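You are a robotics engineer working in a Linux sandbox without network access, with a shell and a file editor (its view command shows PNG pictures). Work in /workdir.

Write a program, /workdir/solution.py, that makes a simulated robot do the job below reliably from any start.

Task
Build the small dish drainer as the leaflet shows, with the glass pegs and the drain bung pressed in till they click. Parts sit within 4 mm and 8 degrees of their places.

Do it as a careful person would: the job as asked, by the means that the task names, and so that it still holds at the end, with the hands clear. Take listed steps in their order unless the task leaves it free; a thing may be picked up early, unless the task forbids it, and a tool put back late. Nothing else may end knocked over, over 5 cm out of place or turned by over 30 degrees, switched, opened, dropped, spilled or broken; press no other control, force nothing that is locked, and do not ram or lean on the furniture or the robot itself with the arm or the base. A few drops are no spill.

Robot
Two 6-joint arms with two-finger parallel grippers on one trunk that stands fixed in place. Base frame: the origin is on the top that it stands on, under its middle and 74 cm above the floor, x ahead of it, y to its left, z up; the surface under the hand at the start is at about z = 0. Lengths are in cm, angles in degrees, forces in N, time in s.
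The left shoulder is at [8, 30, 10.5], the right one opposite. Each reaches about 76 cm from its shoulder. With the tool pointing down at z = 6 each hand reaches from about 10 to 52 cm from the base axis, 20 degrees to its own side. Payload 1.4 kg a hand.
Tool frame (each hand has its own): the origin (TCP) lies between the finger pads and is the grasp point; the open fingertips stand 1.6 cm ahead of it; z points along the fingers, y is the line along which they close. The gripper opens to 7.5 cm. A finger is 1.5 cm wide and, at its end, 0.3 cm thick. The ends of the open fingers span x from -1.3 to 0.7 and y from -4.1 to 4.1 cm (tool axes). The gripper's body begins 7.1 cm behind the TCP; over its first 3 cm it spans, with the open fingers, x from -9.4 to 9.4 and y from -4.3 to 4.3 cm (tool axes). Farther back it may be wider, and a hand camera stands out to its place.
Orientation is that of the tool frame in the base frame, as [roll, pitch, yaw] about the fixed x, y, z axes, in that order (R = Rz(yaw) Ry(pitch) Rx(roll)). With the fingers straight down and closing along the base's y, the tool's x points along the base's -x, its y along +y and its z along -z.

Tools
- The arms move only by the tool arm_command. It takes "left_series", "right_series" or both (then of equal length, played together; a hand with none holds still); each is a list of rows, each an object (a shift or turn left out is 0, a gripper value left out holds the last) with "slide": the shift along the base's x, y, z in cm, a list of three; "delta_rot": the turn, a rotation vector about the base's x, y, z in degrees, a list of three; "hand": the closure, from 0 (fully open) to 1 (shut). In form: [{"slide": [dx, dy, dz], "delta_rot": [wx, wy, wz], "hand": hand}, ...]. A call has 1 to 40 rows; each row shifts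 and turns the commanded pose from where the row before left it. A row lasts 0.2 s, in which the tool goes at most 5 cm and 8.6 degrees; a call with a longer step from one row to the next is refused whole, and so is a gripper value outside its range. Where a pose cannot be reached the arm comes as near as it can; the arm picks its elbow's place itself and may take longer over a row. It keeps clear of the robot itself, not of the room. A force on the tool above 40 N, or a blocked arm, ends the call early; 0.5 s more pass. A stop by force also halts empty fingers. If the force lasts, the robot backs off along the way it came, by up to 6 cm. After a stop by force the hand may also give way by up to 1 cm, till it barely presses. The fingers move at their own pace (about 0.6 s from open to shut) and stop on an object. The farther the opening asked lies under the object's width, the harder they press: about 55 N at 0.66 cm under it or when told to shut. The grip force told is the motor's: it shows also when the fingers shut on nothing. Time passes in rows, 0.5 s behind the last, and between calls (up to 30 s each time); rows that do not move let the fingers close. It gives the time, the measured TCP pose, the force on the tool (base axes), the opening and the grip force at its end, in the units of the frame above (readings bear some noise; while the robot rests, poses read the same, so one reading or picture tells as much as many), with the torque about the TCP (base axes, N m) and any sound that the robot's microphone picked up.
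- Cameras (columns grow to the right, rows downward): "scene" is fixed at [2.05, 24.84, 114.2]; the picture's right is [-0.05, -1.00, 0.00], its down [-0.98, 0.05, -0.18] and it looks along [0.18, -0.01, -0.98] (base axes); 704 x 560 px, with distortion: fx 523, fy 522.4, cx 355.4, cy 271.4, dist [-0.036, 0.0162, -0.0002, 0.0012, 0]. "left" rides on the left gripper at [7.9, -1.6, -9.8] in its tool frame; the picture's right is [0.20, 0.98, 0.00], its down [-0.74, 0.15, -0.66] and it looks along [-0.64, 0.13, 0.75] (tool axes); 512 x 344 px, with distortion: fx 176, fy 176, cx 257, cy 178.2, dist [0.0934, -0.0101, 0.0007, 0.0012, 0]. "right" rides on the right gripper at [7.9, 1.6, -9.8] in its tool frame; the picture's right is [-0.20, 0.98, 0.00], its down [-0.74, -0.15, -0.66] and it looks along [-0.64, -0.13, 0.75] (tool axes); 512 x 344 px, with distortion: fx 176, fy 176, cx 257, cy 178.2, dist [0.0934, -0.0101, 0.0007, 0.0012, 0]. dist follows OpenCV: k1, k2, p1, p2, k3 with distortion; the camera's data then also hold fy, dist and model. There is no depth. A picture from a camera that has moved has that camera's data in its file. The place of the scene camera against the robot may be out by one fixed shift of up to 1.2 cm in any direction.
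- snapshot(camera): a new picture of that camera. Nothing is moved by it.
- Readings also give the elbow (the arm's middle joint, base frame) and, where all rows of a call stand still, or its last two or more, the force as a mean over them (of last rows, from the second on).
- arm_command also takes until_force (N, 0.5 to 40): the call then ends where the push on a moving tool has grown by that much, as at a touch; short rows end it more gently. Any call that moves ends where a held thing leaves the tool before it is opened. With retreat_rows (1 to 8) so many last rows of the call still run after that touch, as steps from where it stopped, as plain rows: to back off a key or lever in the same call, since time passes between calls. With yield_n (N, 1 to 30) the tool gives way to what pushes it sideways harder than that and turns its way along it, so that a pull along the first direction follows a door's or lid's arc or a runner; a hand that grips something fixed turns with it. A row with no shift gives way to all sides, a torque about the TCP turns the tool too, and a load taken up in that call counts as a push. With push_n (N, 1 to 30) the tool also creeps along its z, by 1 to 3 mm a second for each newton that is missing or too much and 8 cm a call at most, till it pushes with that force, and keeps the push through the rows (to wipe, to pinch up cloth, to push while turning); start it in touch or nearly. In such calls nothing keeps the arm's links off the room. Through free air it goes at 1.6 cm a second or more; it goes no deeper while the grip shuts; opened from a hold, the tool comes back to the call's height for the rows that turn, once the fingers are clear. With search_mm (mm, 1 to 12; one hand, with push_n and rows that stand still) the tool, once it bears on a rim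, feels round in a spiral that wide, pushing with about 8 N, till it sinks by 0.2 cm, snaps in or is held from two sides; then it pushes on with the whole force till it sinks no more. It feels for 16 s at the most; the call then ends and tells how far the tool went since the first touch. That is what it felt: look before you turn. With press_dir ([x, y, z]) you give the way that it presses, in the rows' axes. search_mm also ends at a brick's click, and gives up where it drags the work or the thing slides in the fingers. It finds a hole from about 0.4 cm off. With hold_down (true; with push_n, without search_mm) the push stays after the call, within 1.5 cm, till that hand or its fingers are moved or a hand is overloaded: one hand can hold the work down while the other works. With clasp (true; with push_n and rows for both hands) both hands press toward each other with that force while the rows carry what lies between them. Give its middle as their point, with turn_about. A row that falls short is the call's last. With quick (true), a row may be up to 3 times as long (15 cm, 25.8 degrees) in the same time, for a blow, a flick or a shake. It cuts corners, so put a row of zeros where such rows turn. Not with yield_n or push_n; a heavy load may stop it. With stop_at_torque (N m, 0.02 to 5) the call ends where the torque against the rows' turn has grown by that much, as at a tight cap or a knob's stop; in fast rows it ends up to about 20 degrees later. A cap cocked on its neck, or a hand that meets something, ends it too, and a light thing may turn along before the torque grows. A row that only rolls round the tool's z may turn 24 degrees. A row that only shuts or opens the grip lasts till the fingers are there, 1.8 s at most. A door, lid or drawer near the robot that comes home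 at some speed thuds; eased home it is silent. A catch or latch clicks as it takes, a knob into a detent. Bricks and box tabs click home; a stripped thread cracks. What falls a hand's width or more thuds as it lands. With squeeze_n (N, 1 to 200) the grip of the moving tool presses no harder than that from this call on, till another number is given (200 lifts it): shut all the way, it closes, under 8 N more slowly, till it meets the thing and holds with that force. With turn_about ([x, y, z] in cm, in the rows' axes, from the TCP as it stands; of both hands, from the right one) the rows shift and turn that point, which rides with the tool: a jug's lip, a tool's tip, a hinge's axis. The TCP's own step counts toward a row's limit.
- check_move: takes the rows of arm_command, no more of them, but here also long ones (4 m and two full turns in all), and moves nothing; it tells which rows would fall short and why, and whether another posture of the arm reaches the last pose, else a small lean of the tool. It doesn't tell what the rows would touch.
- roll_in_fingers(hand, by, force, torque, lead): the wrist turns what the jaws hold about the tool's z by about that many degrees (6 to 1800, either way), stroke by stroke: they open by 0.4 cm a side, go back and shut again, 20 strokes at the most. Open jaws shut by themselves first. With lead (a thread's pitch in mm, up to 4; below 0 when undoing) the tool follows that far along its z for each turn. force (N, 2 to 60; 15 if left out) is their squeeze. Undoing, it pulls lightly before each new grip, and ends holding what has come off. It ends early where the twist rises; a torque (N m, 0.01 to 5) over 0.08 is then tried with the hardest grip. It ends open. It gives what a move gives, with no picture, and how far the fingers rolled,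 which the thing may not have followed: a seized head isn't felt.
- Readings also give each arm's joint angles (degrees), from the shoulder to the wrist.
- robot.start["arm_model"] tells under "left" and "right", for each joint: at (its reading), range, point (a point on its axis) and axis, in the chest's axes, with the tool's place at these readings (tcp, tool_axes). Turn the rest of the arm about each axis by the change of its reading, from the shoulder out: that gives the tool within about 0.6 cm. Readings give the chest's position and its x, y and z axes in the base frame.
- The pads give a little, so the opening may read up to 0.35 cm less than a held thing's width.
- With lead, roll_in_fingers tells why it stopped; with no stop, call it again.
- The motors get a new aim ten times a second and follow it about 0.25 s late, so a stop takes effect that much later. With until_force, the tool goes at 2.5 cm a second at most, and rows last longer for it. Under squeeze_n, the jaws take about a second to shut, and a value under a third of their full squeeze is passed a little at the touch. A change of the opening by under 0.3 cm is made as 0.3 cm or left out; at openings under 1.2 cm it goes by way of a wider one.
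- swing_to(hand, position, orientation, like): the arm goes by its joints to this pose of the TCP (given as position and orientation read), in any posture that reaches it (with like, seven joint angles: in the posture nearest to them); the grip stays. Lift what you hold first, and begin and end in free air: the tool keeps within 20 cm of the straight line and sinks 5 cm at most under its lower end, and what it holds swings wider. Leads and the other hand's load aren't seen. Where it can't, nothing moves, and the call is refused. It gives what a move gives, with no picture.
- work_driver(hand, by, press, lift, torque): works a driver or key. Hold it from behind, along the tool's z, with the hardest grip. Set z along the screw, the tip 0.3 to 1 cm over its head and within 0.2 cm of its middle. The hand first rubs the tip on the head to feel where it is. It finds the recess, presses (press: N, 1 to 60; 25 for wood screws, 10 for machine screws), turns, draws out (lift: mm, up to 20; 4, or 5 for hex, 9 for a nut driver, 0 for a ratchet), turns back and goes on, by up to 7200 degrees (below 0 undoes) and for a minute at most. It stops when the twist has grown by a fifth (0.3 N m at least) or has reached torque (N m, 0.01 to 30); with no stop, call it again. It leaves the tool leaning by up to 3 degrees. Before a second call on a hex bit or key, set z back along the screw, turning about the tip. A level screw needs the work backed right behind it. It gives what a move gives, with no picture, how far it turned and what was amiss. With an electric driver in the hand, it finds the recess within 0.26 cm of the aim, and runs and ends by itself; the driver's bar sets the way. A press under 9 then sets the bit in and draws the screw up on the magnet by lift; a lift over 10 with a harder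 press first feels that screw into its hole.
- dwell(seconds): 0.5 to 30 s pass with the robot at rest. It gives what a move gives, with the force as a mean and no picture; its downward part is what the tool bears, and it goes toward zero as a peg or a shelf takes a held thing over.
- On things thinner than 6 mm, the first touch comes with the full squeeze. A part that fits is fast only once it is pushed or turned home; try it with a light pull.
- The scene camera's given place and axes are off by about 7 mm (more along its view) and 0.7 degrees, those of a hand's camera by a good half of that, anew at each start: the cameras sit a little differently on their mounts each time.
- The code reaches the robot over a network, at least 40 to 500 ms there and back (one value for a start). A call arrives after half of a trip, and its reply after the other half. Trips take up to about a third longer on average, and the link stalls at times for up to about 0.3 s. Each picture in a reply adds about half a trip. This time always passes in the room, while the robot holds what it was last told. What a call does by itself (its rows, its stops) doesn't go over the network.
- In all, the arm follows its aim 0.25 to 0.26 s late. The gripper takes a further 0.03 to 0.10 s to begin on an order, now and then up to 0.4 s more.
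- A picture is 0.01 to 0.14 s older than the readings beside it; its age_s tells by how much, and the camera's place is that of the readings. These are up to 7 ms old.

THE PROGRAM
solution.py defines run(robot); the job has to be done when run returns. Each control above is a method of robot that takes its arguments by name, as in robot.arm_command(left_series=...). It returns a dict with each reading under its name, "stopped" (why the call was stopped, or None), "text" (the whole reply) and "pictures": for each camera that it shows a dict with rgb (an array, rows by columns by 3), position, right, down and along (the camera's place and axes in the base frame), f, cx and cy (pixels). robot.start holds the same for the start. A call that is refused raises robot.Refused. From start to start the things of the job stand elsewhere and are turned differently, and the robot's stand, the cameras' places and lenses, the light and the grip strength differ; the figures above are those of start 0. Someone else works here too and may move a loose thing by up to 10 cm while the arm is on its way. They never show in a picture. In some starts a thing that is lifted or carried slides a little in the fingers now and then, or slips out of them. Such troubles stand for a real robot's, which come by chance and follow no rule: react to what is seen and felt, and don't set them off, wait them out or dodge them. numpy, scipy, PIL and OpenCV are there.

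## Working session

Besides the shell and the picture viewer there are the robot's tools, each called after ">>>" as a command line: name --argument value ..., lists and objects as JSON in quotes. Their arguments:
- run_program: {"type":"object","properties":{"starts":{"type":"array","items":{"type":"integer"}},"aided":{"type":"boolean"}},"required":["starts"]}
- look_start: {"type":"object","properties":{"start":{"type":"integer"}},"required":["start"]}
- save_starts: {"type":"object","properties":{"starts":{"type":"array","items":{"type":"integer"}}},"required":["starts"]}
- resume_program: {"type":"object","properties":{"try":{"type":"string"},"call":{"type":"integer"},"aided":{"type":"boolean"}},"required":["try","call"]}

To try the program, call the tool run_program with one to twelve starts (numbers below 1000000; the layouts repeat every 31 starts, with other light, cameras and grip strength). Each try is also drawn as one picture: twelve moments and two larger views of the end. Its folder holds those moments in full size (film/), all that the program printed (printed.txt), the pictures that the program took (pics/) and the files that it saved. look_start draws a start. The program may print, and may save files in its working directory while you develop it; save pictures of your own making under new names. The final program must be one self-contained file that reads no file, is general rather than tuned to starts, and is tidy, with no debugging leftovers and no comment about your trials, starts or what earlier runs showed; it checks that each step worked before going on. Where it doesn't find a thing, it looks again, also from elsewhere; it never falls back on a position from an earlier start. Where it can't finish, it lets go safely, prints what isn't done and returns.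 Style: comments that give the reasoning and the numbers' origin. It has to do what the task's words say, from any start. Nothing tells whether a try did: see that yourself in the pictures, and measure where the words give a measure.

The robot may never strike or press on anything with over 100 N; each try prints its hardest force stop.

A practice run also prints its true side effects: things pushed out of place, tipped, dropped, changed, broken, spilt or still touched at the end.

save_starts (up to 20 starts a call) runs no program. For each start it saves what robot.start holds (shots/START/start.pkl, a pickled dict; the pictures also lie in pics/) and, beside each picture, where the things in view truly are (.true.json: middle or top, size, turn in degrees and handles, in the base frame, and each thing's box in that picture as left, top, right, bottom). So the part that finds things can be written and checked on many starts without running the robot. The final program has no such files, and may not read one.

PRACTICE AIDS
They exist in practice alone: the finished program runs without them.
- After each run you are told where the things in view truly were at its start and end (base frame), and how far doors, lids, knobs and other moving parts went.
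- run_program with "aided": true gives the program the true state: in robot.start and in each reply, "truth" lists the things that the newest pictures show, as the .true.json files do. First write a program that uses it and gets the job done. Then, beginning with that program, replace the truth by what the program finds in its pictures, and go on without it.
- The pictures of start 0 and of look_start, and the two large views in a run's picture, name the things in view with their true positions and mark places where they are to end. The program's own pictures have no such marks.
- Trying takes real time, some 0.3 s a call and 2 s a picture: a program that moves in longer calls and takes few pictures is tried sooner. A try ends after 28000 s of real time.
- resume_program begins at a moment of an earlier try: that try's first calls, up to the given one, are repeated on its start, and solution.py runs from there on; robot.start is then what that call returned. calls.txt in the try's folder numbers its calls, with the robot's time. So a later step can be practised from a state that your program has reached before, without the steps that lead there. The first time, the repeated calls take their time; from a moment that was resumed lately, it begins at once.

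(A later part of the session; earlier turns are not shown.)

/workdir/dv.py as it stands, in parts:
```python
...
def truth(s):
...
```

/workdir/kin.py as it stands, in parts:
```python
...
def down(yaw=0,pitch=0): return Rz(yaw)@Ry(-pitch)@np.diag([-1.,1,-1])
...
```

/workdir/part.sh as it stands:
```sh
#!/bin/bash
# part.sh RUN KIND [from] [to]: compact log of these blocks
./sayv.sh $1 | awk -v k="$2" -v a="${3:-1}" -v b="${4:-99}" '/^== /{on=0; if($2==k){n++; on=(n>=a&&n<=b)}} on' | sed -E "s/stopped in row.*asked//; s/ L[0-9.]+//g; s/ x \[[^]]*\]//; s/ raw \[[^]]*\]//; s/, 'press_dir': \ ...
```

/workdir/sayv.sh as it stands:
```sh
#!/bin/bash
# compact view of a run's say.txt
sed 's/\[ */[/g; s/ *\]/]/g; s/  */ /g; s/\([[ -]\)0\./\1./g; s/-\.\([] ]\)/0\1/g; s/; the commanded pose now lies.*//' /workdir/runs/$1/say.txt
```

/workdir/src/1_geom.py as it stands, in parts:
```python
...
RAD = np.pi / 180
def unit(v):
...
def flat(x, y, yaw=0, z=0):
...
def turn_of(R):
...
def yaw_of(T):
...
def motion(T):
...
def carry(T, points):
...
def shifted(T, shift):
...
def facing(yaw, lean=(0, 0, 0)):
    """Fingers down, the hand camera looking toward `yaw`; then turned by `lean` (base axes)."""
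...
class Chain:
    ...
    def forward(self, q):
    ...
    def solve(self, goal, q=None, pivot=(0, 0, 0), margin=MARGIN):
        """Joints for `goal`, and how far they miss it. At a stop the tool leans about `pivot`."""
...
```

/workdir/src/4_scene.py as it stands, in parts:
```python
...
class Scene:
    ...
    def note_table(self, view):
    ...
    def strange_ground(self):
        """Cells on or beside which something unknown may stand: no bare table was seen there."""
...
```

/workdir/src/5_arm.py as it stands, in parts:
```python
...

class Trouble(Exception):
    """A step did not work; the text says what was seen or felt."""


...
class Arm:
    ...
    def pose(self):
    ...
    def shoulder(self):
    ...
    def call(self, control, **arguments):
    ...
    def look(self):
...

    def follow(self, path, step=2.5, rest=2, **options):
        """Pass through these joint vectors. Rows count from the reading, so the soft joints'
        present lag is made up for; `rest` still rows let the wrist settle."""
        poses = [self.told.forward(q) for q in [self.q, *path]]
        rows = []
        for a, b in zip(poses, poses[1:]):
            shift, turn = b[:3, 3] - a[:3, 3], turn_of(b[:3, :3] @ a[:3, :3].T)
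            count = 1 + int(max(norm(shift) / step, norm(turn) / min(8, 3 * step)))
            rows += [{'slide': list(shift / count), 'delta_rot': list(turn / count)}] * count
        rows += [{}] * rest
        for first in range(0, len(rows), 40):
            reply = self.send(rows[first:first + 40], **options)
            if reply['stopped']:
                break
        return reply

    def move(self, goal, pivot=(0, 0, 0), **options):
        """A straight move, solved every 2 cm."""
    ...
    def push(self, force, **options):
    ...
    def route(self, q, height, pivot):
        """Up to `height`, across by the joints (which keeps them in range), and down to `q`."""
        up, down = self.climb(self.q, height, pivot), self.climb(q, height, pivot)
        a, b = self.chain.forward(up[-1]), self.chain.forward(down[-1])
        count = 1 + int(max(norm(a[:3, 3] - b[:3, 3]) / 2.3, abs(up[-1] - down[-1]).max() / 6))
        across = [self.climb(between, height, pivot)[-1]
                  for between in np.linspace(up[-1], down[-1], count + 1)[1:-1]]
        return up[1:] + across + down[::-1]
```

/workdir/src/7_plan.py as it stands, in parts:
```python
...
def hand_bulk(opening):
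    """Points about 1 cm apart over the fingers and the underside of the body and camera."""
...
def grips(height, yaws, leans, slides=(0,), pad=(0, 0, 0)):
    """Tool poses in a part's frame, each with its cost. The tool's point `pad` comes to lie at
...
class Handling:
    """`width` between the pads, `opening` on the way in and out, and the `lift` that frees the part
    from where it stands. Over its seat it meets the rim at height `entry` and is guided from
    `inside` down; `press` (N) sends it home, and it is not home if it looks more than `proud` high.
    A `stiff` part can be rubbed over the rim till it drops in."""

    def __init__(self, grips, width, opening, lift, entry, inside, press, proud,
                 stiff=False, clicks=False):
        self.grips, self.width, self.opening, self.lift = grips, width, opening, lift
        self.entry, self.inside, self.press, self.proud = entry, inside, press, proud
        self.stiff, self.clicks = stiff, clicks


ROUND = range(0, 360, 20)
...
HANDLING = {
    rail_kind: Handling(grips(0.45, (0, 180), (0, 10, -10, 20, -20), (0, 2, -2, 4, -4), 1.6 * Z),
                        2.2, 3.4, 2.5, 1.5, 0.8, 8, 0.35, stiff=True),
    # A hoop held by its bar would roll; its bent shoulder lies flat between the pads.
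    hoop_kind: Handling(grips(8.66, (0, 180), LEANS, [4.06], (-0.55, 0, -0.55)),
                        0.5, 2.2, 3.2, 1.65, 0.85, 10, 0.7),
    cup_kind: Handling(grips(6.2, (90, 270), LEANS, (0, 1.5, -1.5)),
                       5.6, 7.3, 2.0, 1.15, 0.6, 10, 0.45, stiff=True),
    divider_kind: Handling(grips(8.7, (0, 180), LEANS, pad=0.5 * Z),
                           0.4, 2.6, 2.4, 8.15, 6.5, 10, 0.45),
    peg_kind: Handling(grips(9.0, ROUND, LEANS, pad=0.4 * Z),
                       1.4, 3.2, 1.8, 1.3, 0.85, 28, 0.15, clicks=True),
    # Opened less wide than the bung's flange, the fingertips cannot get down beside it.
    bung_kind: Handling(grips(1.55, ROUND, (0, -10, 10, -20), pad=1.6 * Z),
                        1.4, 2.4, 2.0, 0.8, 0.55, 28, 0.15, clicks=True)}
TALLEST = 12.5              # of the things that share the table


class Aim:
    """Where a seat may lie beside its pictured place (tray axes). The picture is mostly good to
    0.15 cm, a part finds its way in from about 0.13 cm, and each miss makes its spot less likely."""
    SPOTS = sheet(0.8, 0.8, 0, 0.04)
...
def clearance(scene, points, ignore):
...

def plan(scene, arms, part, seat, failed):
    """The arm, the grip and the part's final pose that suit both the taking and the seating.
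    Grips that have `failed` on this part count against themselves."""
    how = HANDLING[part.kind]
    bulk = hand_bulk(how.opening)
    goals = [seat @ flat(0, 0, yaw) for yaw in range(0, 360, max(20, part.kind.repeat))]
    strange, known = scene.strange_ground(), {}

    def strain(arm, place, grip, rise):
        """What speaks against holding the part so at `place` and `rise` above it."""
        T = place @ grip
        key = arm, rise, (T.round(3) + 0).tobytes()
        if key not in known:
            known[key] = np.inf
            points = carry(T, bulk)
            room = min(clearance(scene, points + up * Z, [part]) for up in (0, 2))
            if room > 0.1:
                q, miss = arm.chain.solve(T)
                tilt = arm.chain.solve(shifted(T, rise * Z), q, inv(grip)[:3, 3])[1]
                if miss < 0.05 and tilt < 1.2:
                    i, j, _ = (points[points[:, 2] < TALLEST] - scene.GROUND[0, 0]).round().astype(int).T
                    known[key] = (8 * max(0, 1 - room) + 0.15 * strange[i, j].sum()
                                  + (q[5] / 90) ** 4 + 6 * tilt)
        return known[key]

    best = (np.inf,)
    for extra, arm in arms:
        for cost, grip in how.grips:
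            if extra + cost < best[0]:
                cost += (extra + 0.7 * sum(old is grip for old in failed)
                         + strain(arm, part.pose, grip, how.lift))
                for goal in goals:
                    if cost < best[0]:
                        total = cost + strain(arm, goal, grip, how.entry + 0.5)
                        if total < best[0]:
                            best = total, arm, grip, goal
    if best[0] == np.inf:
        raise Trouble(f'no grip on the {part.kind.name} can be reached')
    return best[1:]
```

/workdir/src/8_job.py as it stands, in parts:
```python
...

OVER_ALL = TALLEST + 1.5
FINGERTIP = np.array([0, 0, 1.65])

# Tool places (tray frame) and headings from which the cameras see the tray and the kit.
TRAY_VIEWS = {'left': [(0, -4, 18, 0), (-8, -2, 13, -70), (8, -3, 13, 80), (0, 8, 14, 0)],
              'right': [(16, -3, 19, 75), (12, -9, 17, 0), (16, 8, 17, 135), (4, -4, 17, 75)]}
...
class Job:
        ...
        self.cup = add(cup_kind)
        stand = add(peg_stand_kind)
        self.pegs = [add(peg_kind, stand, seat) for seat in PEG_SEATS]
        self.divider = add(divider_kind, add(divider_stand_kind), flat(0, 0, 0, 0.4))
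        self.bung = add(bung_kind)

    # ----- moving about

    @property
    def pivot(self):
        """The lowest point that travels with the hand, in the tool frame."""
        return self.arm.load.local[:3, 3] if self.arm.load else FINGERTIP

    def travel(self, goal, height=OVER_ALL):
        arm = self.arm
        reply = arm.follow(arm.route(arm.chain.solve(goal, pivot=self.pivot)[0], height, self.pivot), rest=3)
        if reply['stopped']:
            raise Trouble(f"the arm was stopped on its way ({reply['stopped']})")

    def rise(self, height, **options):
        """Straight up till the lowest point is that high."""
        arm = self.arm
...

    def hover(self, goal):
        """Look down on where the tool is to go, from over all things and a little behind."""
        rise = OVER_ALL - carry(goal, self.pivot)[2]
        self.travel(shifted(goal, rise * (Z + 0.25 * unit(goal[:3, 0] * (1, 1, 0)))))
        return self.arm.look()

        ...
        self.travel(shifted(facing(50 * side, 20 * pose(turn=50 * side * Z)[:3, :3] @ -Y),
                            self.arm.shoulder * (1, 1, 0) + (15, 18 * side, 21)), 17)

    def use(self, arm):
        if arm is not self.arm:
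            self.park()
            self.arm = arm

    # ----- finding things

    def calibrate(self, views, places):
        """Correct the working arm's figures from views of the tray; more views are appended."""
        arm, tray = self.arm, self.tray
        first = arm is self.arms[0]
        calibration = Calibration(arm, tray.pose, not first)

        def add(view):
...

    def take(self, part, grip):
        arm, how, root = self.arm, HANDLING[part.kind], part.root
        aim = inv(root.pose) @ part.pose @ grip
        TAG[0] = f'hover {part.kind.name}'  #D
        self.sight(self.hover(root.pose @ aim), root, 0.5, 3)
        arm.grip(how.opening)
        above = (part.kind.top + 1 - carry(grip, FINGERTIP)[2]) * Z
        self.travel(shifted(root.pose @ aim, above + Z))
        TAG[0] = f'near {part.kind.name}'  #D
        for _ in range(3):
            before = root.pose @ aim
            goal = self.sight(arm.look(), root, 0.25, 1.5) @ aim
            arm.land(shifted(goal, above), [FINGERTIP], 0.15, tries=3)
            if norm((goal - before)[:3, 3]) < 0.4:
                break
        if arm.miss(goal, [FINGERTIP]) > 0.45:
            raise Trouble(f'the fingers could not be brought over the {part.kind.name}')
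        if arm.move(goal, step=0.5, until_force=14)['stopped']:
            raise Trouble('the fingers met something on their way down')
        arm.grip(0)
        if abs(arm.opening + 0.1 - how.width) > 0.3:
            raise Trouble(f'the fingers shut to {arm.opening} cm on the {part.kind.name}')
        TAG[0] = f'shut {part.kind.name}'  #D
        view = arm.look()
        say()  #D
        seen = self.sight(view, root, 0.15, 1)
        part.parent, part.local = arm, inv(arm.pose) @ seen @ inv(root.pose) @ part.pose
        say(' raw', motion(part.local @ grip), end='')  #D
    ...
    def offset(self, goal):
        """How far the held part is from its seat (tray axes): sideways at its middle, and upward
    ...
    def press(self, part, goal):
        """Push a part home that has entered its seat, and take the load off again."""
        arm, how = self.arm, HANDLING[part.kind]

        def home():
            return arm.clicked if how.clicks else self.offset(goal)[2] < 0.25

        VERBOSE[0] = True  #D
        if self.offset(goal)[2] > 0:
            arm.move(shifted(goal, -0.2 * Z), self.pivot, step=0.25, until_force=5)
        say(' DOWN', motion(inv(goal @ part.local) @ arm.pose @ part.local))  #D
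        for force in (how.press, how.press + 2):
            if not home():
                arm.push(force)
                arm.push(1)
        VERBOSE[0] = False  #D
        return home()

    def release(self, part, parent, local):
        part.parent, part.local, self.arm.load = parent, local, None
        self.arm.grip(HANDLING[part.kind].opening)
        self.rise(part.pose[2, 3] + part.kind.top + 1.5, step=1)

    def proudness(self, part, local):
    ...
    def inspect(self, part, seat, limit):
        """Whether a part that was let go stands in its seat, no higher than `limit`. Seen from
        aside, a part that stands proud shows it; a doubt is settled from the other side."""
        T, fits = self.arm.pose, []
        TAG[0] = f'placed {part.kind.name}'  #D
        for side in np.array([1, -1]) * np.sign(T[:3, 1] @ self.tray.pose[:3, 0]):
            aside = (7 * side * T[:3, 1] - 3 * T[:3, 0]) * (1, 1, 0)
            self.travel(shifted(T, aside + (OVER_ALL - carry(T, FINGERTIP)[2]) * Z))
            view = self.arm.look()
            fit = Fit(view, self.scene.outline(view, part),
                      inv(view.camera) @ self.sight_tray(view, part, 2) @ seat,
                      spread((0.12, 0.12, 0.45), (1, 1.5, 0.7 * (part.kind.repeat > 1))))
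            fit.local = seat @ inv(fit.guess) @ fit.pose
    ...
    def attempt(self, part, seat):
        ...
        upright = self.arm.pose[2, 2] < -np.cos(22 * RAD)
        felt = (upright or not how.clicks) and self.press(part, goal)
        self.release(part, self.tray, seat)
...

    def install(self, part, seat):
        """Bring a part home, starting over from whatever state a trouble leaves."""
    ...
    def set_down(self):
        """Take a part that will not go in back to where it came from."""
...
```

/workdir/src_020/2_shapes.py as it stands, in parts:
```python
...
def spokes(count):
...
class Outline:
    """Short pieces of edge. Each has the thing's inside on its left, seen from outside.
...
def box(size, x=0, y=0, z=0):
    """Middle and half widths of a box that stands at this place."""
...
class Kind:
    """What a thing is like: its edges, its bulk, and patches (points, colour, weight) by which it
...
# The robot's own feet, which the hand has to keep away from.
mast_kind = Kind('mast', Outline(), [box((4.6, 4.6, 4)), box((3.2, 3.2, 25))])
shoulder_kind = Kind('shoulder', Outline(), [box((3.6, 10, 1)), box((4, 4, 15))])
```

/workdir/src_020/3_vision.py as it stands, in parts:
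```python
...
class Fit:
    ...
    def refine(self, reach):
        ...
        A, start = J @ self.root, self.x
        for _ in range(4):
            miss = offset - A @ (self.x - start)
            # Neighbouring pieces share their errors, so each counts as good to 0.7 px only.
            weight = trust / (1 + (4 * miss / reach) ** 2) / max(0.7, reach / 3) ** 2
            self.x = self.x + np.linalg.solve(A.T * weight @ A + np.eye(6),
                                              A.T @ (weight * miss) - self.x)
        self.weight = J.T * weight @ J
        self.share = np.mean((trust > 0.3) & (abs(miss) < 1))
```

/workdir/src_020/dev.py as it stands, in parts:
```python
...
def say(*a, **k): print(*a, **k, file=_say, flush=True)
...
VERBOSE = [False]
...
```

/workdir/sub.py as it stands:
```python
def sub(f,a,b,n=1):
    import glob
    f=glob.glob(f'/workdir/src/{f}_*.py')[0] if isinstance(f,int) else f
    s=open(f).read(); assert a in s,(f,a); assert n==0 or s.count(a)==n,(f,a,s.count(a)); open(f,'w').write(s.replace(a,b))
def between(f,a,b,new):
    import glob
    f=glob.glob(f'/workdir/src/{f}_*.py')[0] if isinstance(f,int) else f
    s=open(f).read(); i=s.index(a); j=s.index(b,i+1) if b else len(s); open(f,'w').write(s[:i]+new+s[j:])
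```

```bash
cd /workdir && ./sayv.sh 021_start16 | tail -60 | cut -c1-330
```

```text
 >419 t838 l p [24.46 28.61 16.05] z [.11 .04 -.99] F [6.2 22.5 1.4] op 3.4 ['left hand out of reach, approached as far as the arm can: row 7 (row 7: the arm would meet the other arm; short by 1.8 cm and 6.0 degrees)']
 >421 t839 l p [24.44 28.61 16.07] z [.11 .04 -.99] F [6.5 22.5 2.5] op 3.4 ['left hand out of reach, approached as far as the arm can: row 1 (row 1: the arm would meet the other arm; short by 1.8 cm and 5.0 degrees)']
 >423 t840 l p [24.42 28.61 16.08] z [.11 .04 -.99] F [5.9 21.4 1.8] op 3.4 ['left hand out of reach, approached as far as the arm can: row 1 (row 1: the arm would meet the other arm; short by 1.9 cm and 4.0 degrees)']
 >425 t841 l p [24.39 28.6 16.08] z [.11 .04 -.99] F [6.5 22.6 2.] op 3.4 ['left hand out of reach, approached as far as the arm can: row 1 (row 1: the arm would meet the other arm; short by 2.3 cm and 6.0 degrees)']
 >427 t842 l p [24.38 28.6 16.09] z [.1 .04 -.99] F [5.6 23.1 2.7] op 3.4 ['left hand out of reach, approached as far as the arm can: row 1 (row 1: the arm would meet the other arm; short by 2.1 cm and 4.0 degrees)']
 >429 t843 l p [24.36 28.6 16.09] z [.1 .04 -.99] F [6.4 21.9 3.6] op 3.4 ['left hand out of reach, approached as far as the arm can: row 1 (row 1: the arm would meet the other arm; short by 1.8 cm and 4.0 degrees)']
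 >431 t844 l p [24.35 28.6 16.1] z [.1 .04 -.99] F [5.5 22.7 3.1] op 3.4 ['left hand out of reach, approached as far as the arm can: row 1 (row 1: the arm would meet the other arm; short by 1.8 cm and 4.0 degrees)']
 >433 t845 l p [24.34 28.6 16.1] z [.1 .04 -.99] F [6.3 21.7 3.4] op 3.4 ['left hand out of reach, approached as far as the arm can: row 1 (row 1: the arm would meet the other arm; short by 2.0 cm and 4.0 degrees)']
 >435 t846 l p [24.35 28.6 16.13] z [.1 .04 -.99] F [6.7 22. 3.8] op 3.4 ['left hand out of reach, approached as far as the arm can: row 1 (row 1: the arm would meet the other arm; short by 2.0 cm and 3.0 degrees)']
 >437 t848 l p [24.34 28.6 16.13] z [.1 .04 -.99] F [6.1 21.9 3.8] op 3.4 ['left hand out of reach, approached as far as the arm can: row 1 (row 1: the arm would meet the other arm; short by 2.2 cm and 3.0 degrees)']
 >439 t849 l p [25.84 27.65 16.72] z [.03 .04 -1.] F [1.1 18.6 4.] op 3.4 ['left hand out of reach, approached as far as the arm can: row 2 (row 2: the arm would meet the other arm; short by .8 cm and .0 degrees)']

TROUBLE the base was not found
== peg 0 442
 SEARCH base
 >443 t854 l p [24.2 27.85 15.78] z [.11 -.01 -.99] F [10.7 17. 10.3] op 3.4 ['left hand out of reach, approached as far as the arm can: row 7 (row 7: the arm would meet the other arm; short by 1.7 cm and 7.0 degrees)']
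 >445 t855 l p [24.18 27.88 15.79] z [.11 -.01 -.99] F [11.7 17.5 10.4] op 3.4 ['left hand out of reach, approached as far as the arm can: row 1 (row 1: the arm would meet the other arm; short by 1.7 cm and 5.0 degrees)']
 >447 t856 l p [24.17 27.89 15.79] z [.11 -.01 -.99] F [11. 16.6 11.4] op 3.4 ['left hand out of reach, approached as far as the arm can: row 1 (row 1: the arm would meet the other arm; short by 2.0 cm and 5.0 degrees)']
 >449 t857 l p [24.16 27.89 15.8] z [.11 -.01 -.99] F [11.4 16.5 10.] op 3.4 ['left hand out of reach, approached as far as the arm can: row 1 (row 1: the arm would meet the other arm; short by 1.8 cm and 6.0 degrees)']
 >451 t858 l p [24.16 27.9 15.8] z [.11 -.01 -.99] F [11.1 17.8 9.8] op 3.4 ['left hand out of reach, approached as far as the arm can: row 1 (row 1: the arm would meet the other arm; short by 2.2 cm and 5.0 degrees)']
 >453 t860 l p [24.15 27.9 15.8] z [.11 -.01 -.99] F [10.9 16.7 11.7] op 3.4 ['left hand out of reach, approached as far as the arm can: row 1 (row 1: the arm would meet the other arm; short by 2.0 cm and 4.0 degrees)']
 >455 t860 l p [24.15 27.9 15.8] z [.11 -.01 -.99] F [11.1 16.5 11.1] op 3.4 ['left hand out of reach, approached as far as the arm can: row 1 (row 1: the arm would meet the other arm; short by 2.0 cm and 4.0 degrees)']
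 >457 t862 l p [24.16 27.89 15.8] z [.11 -.01 -.99] F [11.3 16.4 11.2] op 3.4 ['left hand out of reach, approached as far as the arm can: row 1 (row 1: the arm would meet the other arm; short by 2.1 cm and 4.0 degrees)']
 >459 t863 l p [24.16 27.89 15.8] z [.11 -.01 -.99] F [11.6 16.5 10.7] op 3.4 ['left hand out of reach, approached as far as the arm can: row 1 (row 1: the arm would meet the other arm; short by 2.0 cm and 4.0 degrees)']
 >461 t864 l p [24.16 27.9 15.81] z [.11 -.01 -.99] F [11.6 16.9 10.4] op 3.4 ['left hand out of reach, approached as far as the arm can: row 1 (row 1: the arm would meet the other arm; short by 2.0 cm and 3.0 degrees)']
 >463 t865 l p [26.19 27.66 16.6] z [.04 .01 -1.] F [-.1 15.6 4.3] op 3.4 ['left hand out of reach, approached as far as the arm can: row 2 (row 2: the arm would meet the other arm; short by .7 cm and .0 degrees)']

TROUBLE the base was not found
== peg 0 466
 SEARCH base
 >467 t870 l p [24.25 27.96 15.85] z [.1 0 -1.] F [12.9 12.1 13.] op 3.4 ['left hand out of reach, approached as far as the arm can: row 6 (row 6: the arm would meet the other arm; short by 1.7 cm and 7.0 degrees)']
 >469 t871 l p [24.22 28. 15.86] z [.09 0 -1.] F [12.9 13.2 12.3] op 3.4 ['left hand out of reach, approached as far as the arm can: row 1 (row 1: the arm would meet the other arm; short by 1.9 cm and 5.0 degrees)']
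 >471 t872 l p [24.22 27.96 15.88] z [.09 0 -1.] F [11.3 13.4 10.5] op 3.4 ['left hand out of reach, approached as far as the arm can: row 1 (row 1: the arm would meet the other arm; short by 1.8 cm and 4.0 degrees)']
 >473 t873 l p [24.21 27.99 15.94] z [.09 . -1.] F [10.9 13. 11.2] op 3.4 ['left hand out of reach, approached as far as the arm can: row 1 (row 1: the arm would meet the other arm; short by 1.7 cm and 5.0 degrees)']
 >475 t874 l p [24.2 27.98 15.94] z [.09 . -1.] F [12.4 13.1 11.8] op 3.4 ['left hand out of reach, approached as far as the arm can: row 1 (row 1: the arm would meet the other arm; short by 1.9 cm and 4.0 degrees)']
 >477 t875 l p [24.2 27.98 15.94] z [.09 . -1.] F [11.9 14.2 12.9] op 3.4 ['left hand out of reach, approached as far as the arm can: row 1 (row 1: the arm would meet the other arm; short by 1.8 cm and 4.0 degrees)']
 >479 t876 l p [24.2 27.98 15.94] z [.09 . -1.] F [12.7 13.5 12.6] op 3.4 ['left hand out of reach, approached as far as the arm can: row 1 (row 1: the arm would meet the other arm; short by 1.8 cm and 4.0 degrees)']
 >481 t878 l p [24.2 27.98 15.94] z [.09 . -1.] F [12.7 13.8 12.1] op 3.4 ['left hand out of reach, approached as far as the arm can: row 1 (row 1: the arm would meet the other arm; short by 2.0 cm and 4.0 degrees)']
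 >483 t879 l p [24.19 27.98 15.94] z [.09 . -1.] F [12.9 13.4 13.1] op 3.4 ['left hand out of reach, approached as far as the arm can: row 1 (row 1: the arm would meet the other arm; short by 2.0 cm and 4.0 degrees)']
 >485 t880 l p [24.32 27.92 16.02] z [.09 .01 -1.] F [8.8 14.6 8.9] op 3.4 ['left hand out of reach, approached as far as the arm can: row 1 (row 1: the arm would meet the other arm; short by 1.9 cm and 3.0 degrees)']
 >487 t881 l p [26.19 27.58 16.56] z [.04 .02 -1.] F [.6 15.8 4.1] op 3.4 ['left hand out of reach, approached as far as the arm can: row 2 (row 2: the arm would meet the other arm; short by 1.3 cm and .0 degrees)']

TROUBLE the base was not found
== bung 0 490
 SEARCH base
 >491 t886 l p [24.31 27.95 16.03] z [.11 . -.99] F [13.3 12.5 12.7] op 3.4 ['left hand out of reach, approached as far as the arm can: row 6 (row 6: the arm would meet the other arm; short by 1.7 cm and 6.0 degrees)']
 >493 t887 l p [24.28 27.96 16.03] z [.11 .01 -.99] F [13.8 13.6 14.3] op 3.4 ['left hand out of reach, approached as far as the arm can: row 1 (row 1: the arm would meet the other arm; short by 1.7 cm and 5.0 degrees)']
 >495 t888 l p [24.27 27.97 16.03] z [.11 .01 -.99] F [13.9 13.4 12.9] op 3.4 ['left hand out of reach, approached as far as the arm can: row 1 (row 1: the arm would meet the other arm; short by 1.8 cm and 4.0 degrees)']
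 >497 t889 l p [24.26 27.97 16.03] z [.11 .01 -.99] F [12.8 12.9 13.4] op 3.4 ['left hand out of reach, approached as far as the arm can: row 1 (row 1: the arm would meet the other arm; short by 1.8 cm and 5.0 degrees)']
 >499 t891 l p [24.27 28. 16.03] z [.11 .01 -.99] F [13. 13.1 13.1] op 3.4 ['left hand out of reach, approached as far as the arm can: row 1 (row 1: the arm would meet the other arm; short by 1.9 cm and 4.0 degrees)']
 >501 t892 l p [24.27 28. 16.03] z [.11 .01 -.99] F [13.4 11.5 13.] op 3.4 ['left hand out of reach, approached as far as the arm can: row 1 (row 1: the arm would meet the other arm; short by 1.8 cm and 4.0 degrees)']
 >503 t893 l p [24.26 28.01 16.03] z [.11 .01 -.99] F [13.8 12.6 13.5] op 3.4 ['left hand out of reach, approached as far as the arm can: row 1 (row 1: the arm would meet the other arm; short by 2.0 cm and 4.0 degrees)']
 >505 t894 l p [24.26 28.01 16.03] z [.11 .01 -.99] F [12.9 12.9 13.3] op 3.4 ['left hand out of reach, approached as far as the arm can: row 1 (row 1: the arm would meet the other arm; short by 1.9 cm and 4.0 degrees)']
 >507 t895 l p [24.26 28.01 16.03] z [.11 .01 -.99] F [12.7 12.4 13.7] op 3.4 ['left hand out of reach, approached as far as the arm can: row 1 (row 1: the arm would meet the other arm; short by 2.3 cm and 4.0 degrees)']
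 >509 t896 l p [24.83 27.79 16.29] z [.1 .02 -.99] F [8.8 13.7 8.6] op 3.4 ['left hand out of reach, approached as far as the arm can: row 1 (row 1: the arm would meet the other arm; short by 1.2 cm and 2.0 degrees)']
 >511 t897 l p [26.59 26.75 16.86] z [.06 .01 -1.] F [1.8 7.3 4.8] op 3.4 ['left hand out of reach, approached as far as the arm can: row 2 (row 2: the arm would meet the other arm; short by 1.2 cm and .0 degrees)']
 >513 t900 l p [22.08 33.3 15.86] z [.18 -.07 -.98] F [13.3 -.2 13.3] op 3.4 ['the left upper arm leant on something, up to 12 N', 'the left upper arm leant on something, up to 12 N=']

TROUBLE the base was not found
 >515 t904 l p [19.44 49.46 20.52] z [.16 .32 -.93] F [-.5 -3.7 -1.4] op 3.4 ['the left forearm leant on something, up to 9 N', 'the left forearm leant on something, up to 9 N=']
```

```bash
cd /workdir && W=260 ./part.sh 021_start20 bung 1 2; echo; for s in 5 12 9 8 1 11 14 17; do echo "# $s"; W=200 ./part.sh 021_start$s bung 1 1 | grep -E "PECK|DOWN|snap|placed" | sed -E 's/.* (PECK|placed)/\1/' | cut -c1-150; done
```

```text
== bung 0 423
 v120 bung 1.00 51 [-.1 -.05 -.19 .16 .07 -.01] v121 bung 1.00 46 [-.03 .19 -.15 .16 .06 .01]
 v122 bung 1.00 32 [-.12 .13 -.11 .12 .08 -.01] shut 1.28 [.01 .01 .11 .04 -.25 .14] axis [-.03 .18 -.98] [80.13 40.56 73.94 78.22 86.67 -2.24]
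 v123 base .78 123 [.12 .27 0 .01 .02 .24]
 v124 base .78 73 [.2 -.05 -.05 .12 -.15 -.02] held .84 .83 32 [. 0 -.02 . -.01 0] [.03 -.04 -.12 -.61 -.13 0] off [-.43 .25 3.47 .4 1.12 -.65]
 v125 base .77 60 [.04 .17 .29 .13 -.16 .11] held .64 .65 33 [-.02 -.01 -.02 0 .02 .] [.01 -.06 -.12 -.64 -.11 .] off [.08 -.38 1.94 -.82 -.18 -.4]
 PECK [. .] [-.02 -.03 .28 -.04 .16 .15] [-1.3 .1 1.7] 1.27
 >445 t988 l p [19.48 16.21 4.63] z [.18 .04 -.98] F [-.7 .1 .7] op 1.27 {'until_force': 5}  
 DOWN [-.06 .01 .27 .14 .28 .07]
 >446 t990 l p [19.42 16.24 4.59] z [.19 .04 -.98] F [-1.3 . 5.1] op 1.27 {'push_n': 28} stopped in row 4 (left hand): the force on the tool passed its limit at 42 N (the readings are from after the stop) ['stops so far: 1, the hardest at 42 N', 'stops so far=
 >447 t993 l p [19.25 16.46 4.6] z [.18 .05 -.98] F [-.3 -.1 3.] op 1.27 {'push_n': 1} ['stops so far: 1, the hardest at 42 N', 'stops so far=1, the hardest at 42 N']
 >448 t995 l p [19.46 16.52 4.56] z [.21 .06 -.98] F [-.3 -.1 4.3] op 1.28 {'push_n': 30} stopped in row 5 (left hand): the force on the tool passed its limit at 42 N (the readings are from after the stop) ['stops so far: 2, the hardest at 42 N', 'stops so far
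 >449 t997 l p [19.24 16.7 4.61] z [.2 .06 -.98] F [. 1.1 1.] op 1.27 {'push_n': 1} ['stops so far: 2, the hardest at 42 N', 'stops so far=2, the hardest at 42 N']
 >450 t998 l p [19.24 16.71 4.58] z [.2 .06 -.98] F [-.9 -.3 -.6] op 2.38 ['stops so far: 2, the hardest at 42 N', 'stops so far=2, the hardest at 42 N']
 >451 t1000 l p [19.2 16.73 6.29] z [.2 .06 -.98] F [.6 -.9 -1.4] op 2.38 ['stops so far: 2, the hardest at 42 N', 'stops so far=2, the hardest at 42 N']
 >452 t1004 l p [17.62 9.36 15.73] z [.22 .01 -.98] F [.4 .9 -.6] op 2.38 ['stops so far: 2, the hardest at 42 N', 'stops so far=2, the hardest at 42 N']
 v126 base .83 64 [.05 .02 .35 -.08 .13 .03] placed .91 44 [.14 -.27 -.36 .31 .32 0] height -.34
 >454 t1007 l p [15.84 21.78 17.7] z [.3 -.5 -.81] F [.9 -.6 1.8] op 2.38 ['stops so far: 2, the hardest at 42 N', 'stops so far=2, the hardest at 42 N']
 v127 base .79 63 [-1.08 -.62 -.1 -.13 .58 .38] placed .75 52 [-.01 -.11 .37 .03 -.7 0] height .39
NOTE not home
== bung 1 455
 >456 t1016 l p [15.39 17.44 15.29] z [.33 -.04 -.94] F [.8 .9 -1.3] op 2.38 ['stops so far: 2, the hardest at 42 N', 'stops so far=2, the hardest at 42 N']
 v128 base .71 1126 [.5 .28 .08 -.02 .06 -.58] >458 t1017 l p [15.4 17.44 15.3] z [.33 -.05 -.94] F [.1 1.3 -1.7] op 2.38 ['stops so far: 2, the hardest at 42 N', 'stops so far=2, the hardest at 42 N']
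 >459 t1020 l p [18.79 16.38 6.62] z [.35 -.04 -.93] F [. -.2 1.3] op 2.38 ['stops so far: 2, the hardest at 42 N', 'stops so far=2, the hardest at 42 N']
 v129 base .77 514 [.19 .07 .03 .19 .07 .1] >461 t1023 l p [18.64 16.19 5.46] z [.34 -.06 -.94] F [.4 . 1.4] op 2.38 ['stops so far: 2, the hardest at 42 N', 'stops so far=2, the hardest at 42 N']
 >462 t1025 l p [18.45 16.29 3.87] z [.34 -.05 -.94] F [-1. 1.4 2.1] op 2.41 {'until_force': 14}  ['stops so far: 2, the hardest at 42 N', 'stops so far=2, the hardest at 42 N']

TROUBLE the fingers met something on their way down
 >463 t1026 l p [18.45 16.29 3.88] z [.34 -.05 -.94] F [.5 -.3 .3] op 3.61 ['stops so far: 2, the hardest at 42 N', 'stops so far=2, the hardest at 42 N']
 >464 t1030 l p [18.39 16.18 15.54] z [.34 -.05 -.94] F [-.2 .7 -1.5] op 3.61 ['stops so far: 2, the hardest at 42 N', 'stops so far=2, the hardest at 42 N']

# 5
PECK [. .] [-.04 .12 .46 -.07 -.26 -.07] [.2 .8 1.] 1.25
 DOWN [.16 -.01 .42 -.11 -.12 .25]
 >688 t1746 l p [19.09 24.52 3.43] z [-.04 .18 -.98] F [1.1 -5.8 25.2] op 1.29 {'push_n': 28} ['heard: snap', 'heard=snap']
placed 1.00 52 [0 .08 -.05 -.29 .03 0] height -.04
# 12
PECK [. .] [-.05 .18 .38 .19 .09 .33] [-.1 .3 -.2] 1.25
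 DOWN [.08 .16 .22 .27 -.02 .14]
 >467 t979 l p [18.96 13.47 3.31] z [. .02 -1.] F [-5.5 -1.5 26.2] op 1.25 {'push_n': 28} ['heard: snap', 'heard=snap']
placed .94 47 [-.07 -.05 -.47 .11 -.51 0] height -.46
# 9
PECK [. .] [.01 .12 .54 .18 .24 .02] [-.8 . -1.3] 1.25
 DOWN [-.13 .06 .49 .09 .27 .04]
placed .98 46 [.13 .17 -.29 -.18 .48 0] height -.28
# 8
# 1
PECK [. .] [.07 .04 .3 .28 -.23 .37] [-.3 1. 1.1] 1.29
 DOWN [-.02 .08 .16 .27 -.23 .37]
 >434 t1033 l p [18.54 17.09 3.41] z [-.01 . -1.] F [-4.9 -2.4 29.7] op 1.29 {'push_n': 28} ['heard: snap', 'heard=snap']
placed 1.00 46 [0 .02 -.14 -.06 -.02 .] height -.14
# 11
PECK [. .] [.07 .06 1.31 .24 -.27 -.02] [1.2 2.1 -3.2] 1.25
PECK [. .] [.05 .05 .55 .09 -.1 -.28] [1.3 2.1 -4.1] 1.25
 DOWN [.08 .03 .51 .14 .11 .06]
 >559 t1228 l p [18.12 21.07 3.53] z [0 .19 -.98] F [.4 -9.2 29.9] op 1.25 {'push_n': 28} ['heard: snap', 'heard=snap']
placed .69 55 [.03 .16 -.15 -.11 -.16 0] height -.15
# 14
PECK [. .] [-.05 .02 .47 .28 .3 .02] [-.6 -.5 .9] 1.22
 DOWN [-.05 .06 .41 .3 .21 .]
 >459 t926 l p [20.47 16.54 3.46] z [.15 .12 -.98] F [-10.2 -4.9 24.8] op 1.25 {'push_n': 28} ['heard: snap', 'heard=snap']
placed 1.00 46 [-.07 0 -.21 .06 -.18 0] height -.20
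# 17
PECK [. .] [-.06 -.08 .41 -.38 .16 .48] [-1.8 -.4 -.2] 1.25
 DOWN [-.09 -.04 .34 -.27 .25 .29]
 >515 t1059 l p [19.56 18.16 3.47] z [-.01 .01 -1.] F [-6.1 -1.1 28.9] op 1.25 {'push_n': 28} ['heard: snap', 'heard=snap']
placed 1.00 46 [. -.05 -.28 .07 -.08 0] height -.28
```

```bash
cd /workdir && ./dig.py 020 021 | grep -oE "^# \S+|<SEARCH \w+>|<REFOUND>|<![^>]*>" | tr '\n' ' ' | sed 's/# /\n/g' | cut -c1-400; echo; python3 - <<'E'
from dv import *
for s in range(31):
    T=truth(s);t=T['drainer base'][0];print(s,np.round(t['centre'][:2]),round(t['yaw']),end=' | ')
E
```

```text
020_start0 
020_start12 <!the cup is not at its place> <SEARCH cup> <!the fingers shut to 2.62 cm on the bung> <!the fingers shut to 2.62 cm on the bung> <!the fingers shut to 2.62 cm on the bung> <!the fingers shut to 2.6 cm on the bung> 
020_start15 <!the fingers shut to 2.62 cm on the bung> <!the fingers shut to 2.62 cm on the bung> <!the fingers shut to 2.62 cm on the bung> 
020_start16 
020_start20 
020_start26 <!the rail is not at its place> <SEARCH rail> <!the fingers met something on their way down> 
020_start3 <SEARCH cup> <!the base is not at its place> <SEARCH base> <!the base is not at its place> <SEARCH base> 
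020_start30 
020_start4 
020_start5 <!the fingers met something on their way down> <!the fingers shut to 1.76 cm on the rail> <!the rail is not at its place> <SEARCH rail> <!the rail is not at its place> 
020_start8 
020_start9 
021_start1 
021_start11 <!the cup is not at its place> <SEARCH cup> 
021_start12 <!the rail is not at its place> <SEARCH rail> 
021_start14 
021_start16 <!the cup is not at its place> <SEARCH cup> <!the base is not at its place> <SEARCH base> <!the base was not found> <SEARCH base> <!the base was not found> <SEARCH base> <!the base was not found> <SEARCH base> <!the base was not found> <SEARCH base> <!the base was not found> 
021_start17 
021_start20 <!the cup is not at its place> <SEARCH cup> <!the fingers met something on their way down> <!the fingers met something on their way down> <!the fingers met something on their way down> <!the fingers met something on their way down> <!the fingers met something on their way down> <!the fingers met something on their way down> 
021_start21 <!the bung did not go into its seat> <!the bung did not go into its seat> <!the bung did not go into its seat> <!the fingers shut to .0 cm on the bung> <!the fingers shut to .0 cm on the bung> 
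021_start22 <!the cup slipped out of the fingers> <SEARCH cup> <!no grip on the bung can be reached> <!no grip on the bung can be reached> <!no grip on the bung can be reached> <!no grip on the bung can be reached> <!no grip on the bung can be reached> <!no grip on the bung can be reached> <!no grip on the bung can be reached> 
021_start5 <!the rail is not at its place> <SEARCH rail> <!the divider did not go into its seat> 
021_start8 <!the rail slipped out of the fingers> <SEARCH rail> <!the bung is not at its place> <SEARCH bung> 
021_start9 

0 [28. 31.] -89 | 1 [27. 31.] -91 | 2 [26. 32.] -91 | 3 [28. 35.] -90 | 4 [32. 32.] -87 | 5 [30. 38.] -101 | 6 [28. 32.] -92 | 7 [25. 32.] -91 | 8 [26. 32.] -91 | 9 [28. 31.] -89 | 10 [25. 33.] -86 | 11 [26. 36.] -89 | 12 [27. 27.] -95 | 13 [26. 31.] -89 | 14 [27. 31.] -87 | 15 [28. 34.] -91 | 16 [27.  8.] -91 | 17 [27. 33.] -94 | 18 [27. 33.] -86 | 19 [27. 33.] -93 | 20 [26. 32.] -89 | 21 [30. 37.] -86 | 22 [27. 33.] -98 | 23 [27. 32.] -94 | 24 [26. 33.] -87 | 25 [27. 34.] -85 | 26 [28. 12.] -92 | 27 [26. 32.] -90 | 28 [26. 34.] -84 | 29 [27. 32.] -96 | 30 [28. 32.] -91 | 
```

```bash
cd /workdir && cp -r src src_022 && python3 - <<'E'
from sub import *
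# --- arm: steps / admits
sub(5,'''    def follow(self, path, step=2.5, rest=2, **options):
        """Pass through these joint vectors. Rows count from the reading, so the soft joints'
        present lag is made up for; `rest` still rows let the wrist settle."""
        poses = [self.told.forward(q) for q in [self.q, *path]]
        rows = []
        for a, b in zip(poses, poses[1:]):
            shift, turn = b[:3, 3] - a[:3, 3], turn_of(b[:3, :3] @ a[:3, :3].T)
            count = 1 + int(max(norm(shift) / step, norm(turn) / min(8, 3 * step)))
            rows += [{'slide': list(shift / count), 'delta_rot': list(turn / count)}] * count
        rows += [{}] * rest
''','''    def rows(self, path, step=np.inf, swing=np.inf):
        """Rows through these joint vectors, of `step` cm and `swing` degrees at most. They count
        from the reading, so the soft joints' present lag is made up for."""
        poses, rows = [self.told.forward(q) for q in [self.q, *path]], []
        for a, b in zip(poses, poses[1:]):
            shift, turn = b[:3, 3] - a[:3, 3], turn_of(b[:3, :3] @ a[:3, :3].T)
            count = 1 + int(max(norm(shift) / step, norm(turn) / swing))
            rows += [{'slide': list(shift / count), 'delta_rot': list(turn / count)}] * count
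        return rows

    def follow(self, path, step=2.5, rest=2, **options):
        """Pass through these joint vectors; `rest` still rows let the wrist settle."""
        rows = self.rows(path, step, min(8, 3 * step)) + [{}] * rest
''')
sub(5,'''        return up[1:] + across + down[::-1]
''','''        return up[1:] + across + down[::-1]

    def admits(self, goal):
        """Whether the arm keeps clear of the robot itself at `goal`, with 6 mm to spare."""
        q = self.chain.solve(goal)[0]
        path = self.route(q, OVER_ALL, FINGERTIP)
        path = path[::-1 - len(path) // 20][::-1]
        path += [self.chain.solve(shifted(goal, 0.6 * (way - Z / 2)), q)[0] for way in spokes(4)]
        return 'would meet' not in self.call('check_move', **{self.side + '_series': self.rows(path)})['text']
''')
sub(5,'''class Trouble(Exception):''','''TALLEST = 12.5              # of the things that share the table
OVER_ALL = TALLEST + 1.5
FINGERTIP = np.array([0, 0, 1.65])


class Trouble(Exception):''')
sub(7,'''TALLEST = 12.5              # of the things that share the table
''','')
sub(8,'''OVER_ALL = TALLEST + 1.5
FINGERTIP = np.array([0, 0, 1.65])

''','')
# --- mast
sub(2,'''mast_kind = Kind('mast', Outline(), [box((4.6, 4.6, 4)), box((3.2, 3.2, 25))])''',
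'''mast_kind = Kind('mast', Outline(), [box((radius * a, radius * b, height)) for a, b, _ in spokes(16)[:4]
                                     for radius, height in ((5.2, 4), (3.4, 25))])''')
sub(7,'''    bung_kind: Handling(grips(1.55, ROUND, (0, -10, 10, -20), pad=1.6 * Z),
                        1.4, 2.4, 2.0, 0.8, 0.55, 28, 0.15, clicks=True)}''','''    bung_kind: Handling(grips(1.55, ROUND, (0, -10, 10, -20), pad=1.6 * Z)
                        + grips(1.7, ROUND, (-30, -40), pad=1.6 * Z),
                        1.4, 2.4, 2.0, 0.8, 0.55, stiff=True, clicks=True)}''')
sub(7,'''1.4, 3.2, 1.8, 1.3, 0.85, 28, 0.15, clicks=True)''','''1.4, 3.2, 1.8, 1.3, 0.85, clicks=True)''')
sub(7,'2.5, 1.5, 0.8, 8, 0.35, stiff','2.5, 1.5, 0.8, 0.35, stiff')
sub(7,'1.65, 0.85, 10, 0.7)','1.65, 0.85, 0.7)')
sub(7,'1.15, 0.6, 10, 0.45, stiff','1.15, 0.6, 0.45, stiff')
sub(7,'8.15, 6.5, 10, 0.45)','8.15, 6.5, 0.45)')
between(7,'''    `inside` down; `press`''','''ROUND =''','''    `inside` down. It is home when it `clicks`, or else when it looks less than `proud` high.
    A `stiff` part can be rubbed over the rim till it drops in."""

    def __init__(self, grips, width, opening, lift, entry, inside, proud=0, stiff=False, clicks=False):
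        self.grips, self.width, self.opening, self.lift = grips, width, opening, lift
        self.entry, self.inside, self.proud, self.stiff, self.clicks = entry, inside, proud, stiff, clicks


''')
between(7,'def plan(scene',None,'''def plan(scene, arms, part, seat, failed):
    """The arm, the grip and the part's final pose that suit both the taking and the seating.
    `arms` come with a cost, the working one first. Grips that have `failed` on this part count
    against themselves."""
    how = HANDLING[part.kind]
    bulk = hand_bulk(how.opening)
    goals = [seat @ flat(0, 0, yaw) for yaw in range(0, 360, max(20, part.kind.repeat))]
    strange, known = scene.strange_ground(), {}

    def key(arm, T):
        return arm, (T.round(3) + 0).tobytes()

    def strain(arm, place, grip, rise):
        """What speaks against holding the part so at `place` and `rise` above it."""
        T = place @ grip
        if key(arm, T) not in known:
            cost, points = np.inf, carry(T, bulk)
            room = min(clearance(scene, points + up * Z, [part]) for up in (0, 2))
            if room > 0.1:
                q, miss = arm.chain.solve(T)
                tilt = arm.chain.solve(shifted(T, rise * Z), q, inv(grip)[:3, 3])[1]
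                if miss < 0.05 and tilt < 1.2:
                    i, j, _ = (points[points[:, 2] < TALLEST] - scene.GROUND[0, 0]).round().astype(int).T
                    cost = 8 * max(0, 1 - room) + 0.15 * strange[i, j].sum() + (q[5] / 90) ** 4 + 6 * tilt
            known[key(arm, T)] = cost
        return known[key(arm, T)]

    while True:
        best = (np.inf,)
        for (extra, arm), (cost, grip) in itertools.product(arms, how.grips):
            if extra + cost < best[0]:
                cost += (extra + 0.7 * sum(old is grip for old in failed)
                         + strain(arm, part.pose, grip, how.lift))
                for goal in goals:
                    if cost < best[0]:
                        total = cost + strain(arm, goal, grip, how.entry + 0.5)
                        if total < best[0]:
                            best = total, arm, grip, goal
        if best[0] == np.inf:
            raise Trouble(f'no grip on the {part.kind.name} can be reached')
        _, arm, grip, goal = best
        barred = [T for T in (part.pose @ grip, goal @ grip) if not arm.admits(T)]
        if not barred:
            return arm, grip, goal
        say(' BARRED', arm.side, barred[0][:3, 3], barred[0][:3, 2])  #D
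        known.update((key(arm, T), np.inf) for T in barred)
''')
E
```

```text
(no output)
```

```bash
cd /workdir && python3 - <<'E'
from sub import *
between(5,'    def admits(',None,'''    def obstacles(self, goal):
        """The robot's word on going to `goal` and 6 mm round it; it keeps clear of itself."""
        q = self.chain.solve(goal)[0]
        path = self.route(q, OVER_ALL, FINGERTIP)
        path = path[::-1 - len(path) // 20][::-1]
        path += [self.chain.solve(shifted(goal, 0.6 * (way - Z / 2)), q)[0] for way in spokes(4)]
        return self.call('check_move', **{self.side + '_series': self.rows(path)})['text']
''')
sub(7,'''        barred = [T for T in (part.pose @ grip, goal @ grip) if not arm.admits(T)]
''','''        # The working arm would fold away for the other one, so it does not count against that.
        bar = 'would meet' if arm is arms[0][1] else "would meet the robot's body"
        barred = [T for T in (part.pose @ grip, goal @ grip) if bar in arm.obstacles(T)]
''')
between(8,'    def hover(','    # ----- finding things','''    def view_from(self, goal, height=OVER_ALL):
        """A picture from about this pose. The other arm's shoulder gets a wide berth, since the
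        robot's own guard does not know the errors of its readings."""
        away = (goal[:3, 3] - self.other.shoulder) * (1, 1, 0)
        self.travel(shifted(goal, unit(away) * max(0, 22 - norm(away))), height)
        return self.arm.look()

    def hover(self, goal):
        """Look down on where the tool is to go, from over all things and a little behind."""
        rise = OVER_ALL - carry(goal, self.pivot)[2]
        return self.view_from(shifted(goal, rise * (Z + 0.25 * unit(goal[:3, 0] * (1, 1, 0)))))

    def look_from(self, x, y, z, heading):
        goal = shifted(facing(yaw_of(self.tray.pose) + 90 + heading), carry(self.tray.pose, (x, y, z)))
        return self.view_from(goal, min(z - 2, OVER_ALL))

    def look_at(self, point):
        way = (point - self.arm.shoulder) * (1, 1, 0)
        place = self.arm.shoulder * (1, 1, 0) + unit(way) * np.clip(norm(way) - 5, 16, 42)
        view = self.hover(shifted(facing(np.arctan2(way[1], way[0]) / RAD), place + 6 * Z))
        self.scene.note_table(view)
        return view

    def park(self):
        """Fold the arm away to its own side, well over the table."""
        arm, side = self.arm, np.sign(self.arm.shoulder[1])
        place = arm.shoulder * (1, 1, 0) + (15, 18 * side, 21)
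        for _ in range(3):
            self.travel(shifted(facing(50 * side, 20 * pose(turn=50 * side * Z)[:3, :3] @ -Y), place), 17)
            if norm(arm.pose[:3, 3] - place) < 5:
                return
            arm.move(shifted(arm.pose, 5 * X + 5 * side * Y))
        raise Trouble(f'the {arm.side} arm could not be folded away')

    def use(self, arm):
        if arm is not self.arm:
            self.park()
            self.arm = arm
        if arm.table is None:
            self.calibrate([], TRAY_VIEWS[arm.side])

''')
sub(8,'''    @property
    def pivot(self):''','''    @property
    def other(self):
        return self.arms[self.arm is self.arms[0]]

    @property
    def pivot(self):''')
between(8,'        while True:\n            arms = sorted','    def take(','''        for _ in range(4):
            arms = [(0, self.arm), (3 + 3 * (self.other.table is None), self.other)]
            arm, grip, goal = plan(self.scene, arms, part, self.tray.pose @ seat, self.failed)
            if arm is self.arm:
                return grip, inv(self.tray.pose) @ goal
            self.use(arm)
        raise Trouble(f'neither arm can seat the {part.kind.name}')

''')
sub(8,'''        if arm.move(goal, step=0.5, until_force=14)['stopped']:
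            raise Trouble''','''        arm.move(goal, step=0.5, until_force=14)
        if norm((arm.pose - goal)[:3, 3]) > 0.7:
            raise Trouble''')
between(8,'''        VERBOSE[0] = True  #D
        if self.offset''','    def release(','''        VERBOSE[0] = True  #D
        if self.offset(goal)[2] > 0:
            arm.move(shifted(goal, -0.2 * Z), self.pivot, step=0.25, until_force=5)
        say(' DOWN', motion(inv(goal @ part.local) @ arm.pose @ part.local))  #D
        if how.clicks and how.stiff and not home():
            arm.push(10, search_mm=4)           # the bung is too low to tell its rim by the height
            arm.push(1)
        # Push fits take 5 to 25 N; near 30 N the joints' friction can trip the robot's own stop.
        for force in (15, 22, 28, 30) if how.clicks else (9, 12):
            if not home():
                arm.push(force)
                arm.push(1)
        VERBOSE[0] = False  #D
        return home()

''')
sub(8,'''            self.travel(shifted(T, aside + (OVER_ALL - carry(T, FINGERTIP)[2]) * Z))
            view = self.arm.look()
''','''            view = self.view_from(shifted(T, aside + (OVER_ALL - carry(T, FINGERTIP)[2]) * Z))
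''')
sub(8,'''        how = HANDLING[part.kind]
        for thing in (self.tray, part.root):''','''        how = HANDLING[part.kind]
        self.use(self.arm)
        for thing in (self.tray, part.root):''')
between(8,'''        felt = (upright or''','    def install(','''        if not how.clicks:
            self.press(part, goal)
        elif upright and not self.press(part, goal):
            if part is self.bung:       # it may have tipped between the pads; the table rights it
                self.set_down()
            raise Trouble(f'the {part.kind.name} did not click')
        self.release(part, self.tray, seat)
        return self.inspect(part, seat, how.proud if not how.clicks else np.inf if upright else -np.inf)

''')
E
sed -n '/def attempt/,/def install/p' src/8_job.py
```

```text
    def attempt(self, part, seat):
        """One go at a part, from wherever it is; True once it is home."""
        how = HANDLING[part.kind]
        self.use(self.arm)
        for thing in (self.tray, part.root):
            if thing.missing:
                self.search(thing)
        standing = part.parent is self.tray
        if standing and not how.clicks and self.proudness(part, part.local) < how.proud:
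            return True
        if not self.arm.load:
            grip, self.seat = self.choose(part, seat)
            if not standing:
                self.origin = part.parent, part.local
            self.failed.append(grip)
            self.take(part, grip)
            self.failed.pop()
            if not (standing and how.clicks):
                self.lift(how.entry + 1 if standing else how.lift)
        seat = self.seat
        goal = self.gauge(part, seat) if standing and how.clicks else self.insert(part, seat)
        # A hard push needs a nearly upright tool; otherwise the part is taken anew in its seat.
        upright = self.arm.pose[2, 2] < -np.cos(22 * RAD)
        if not how.clicks:
            self.press(part, goal)
        elif upright and not self.press(part, goal):
            if part is self.bung:       # it may have tipped between the pads; the table rights it
                self.set_down()
            raise Trouble(f'the {part.kind.name} did not click')
        self.release(part, self.tray, seat)
        return self.inspect(part, seat, how.proud if not how.clicks else np.inf if upright else -np.inf)

    def install(self, part, seat):
```

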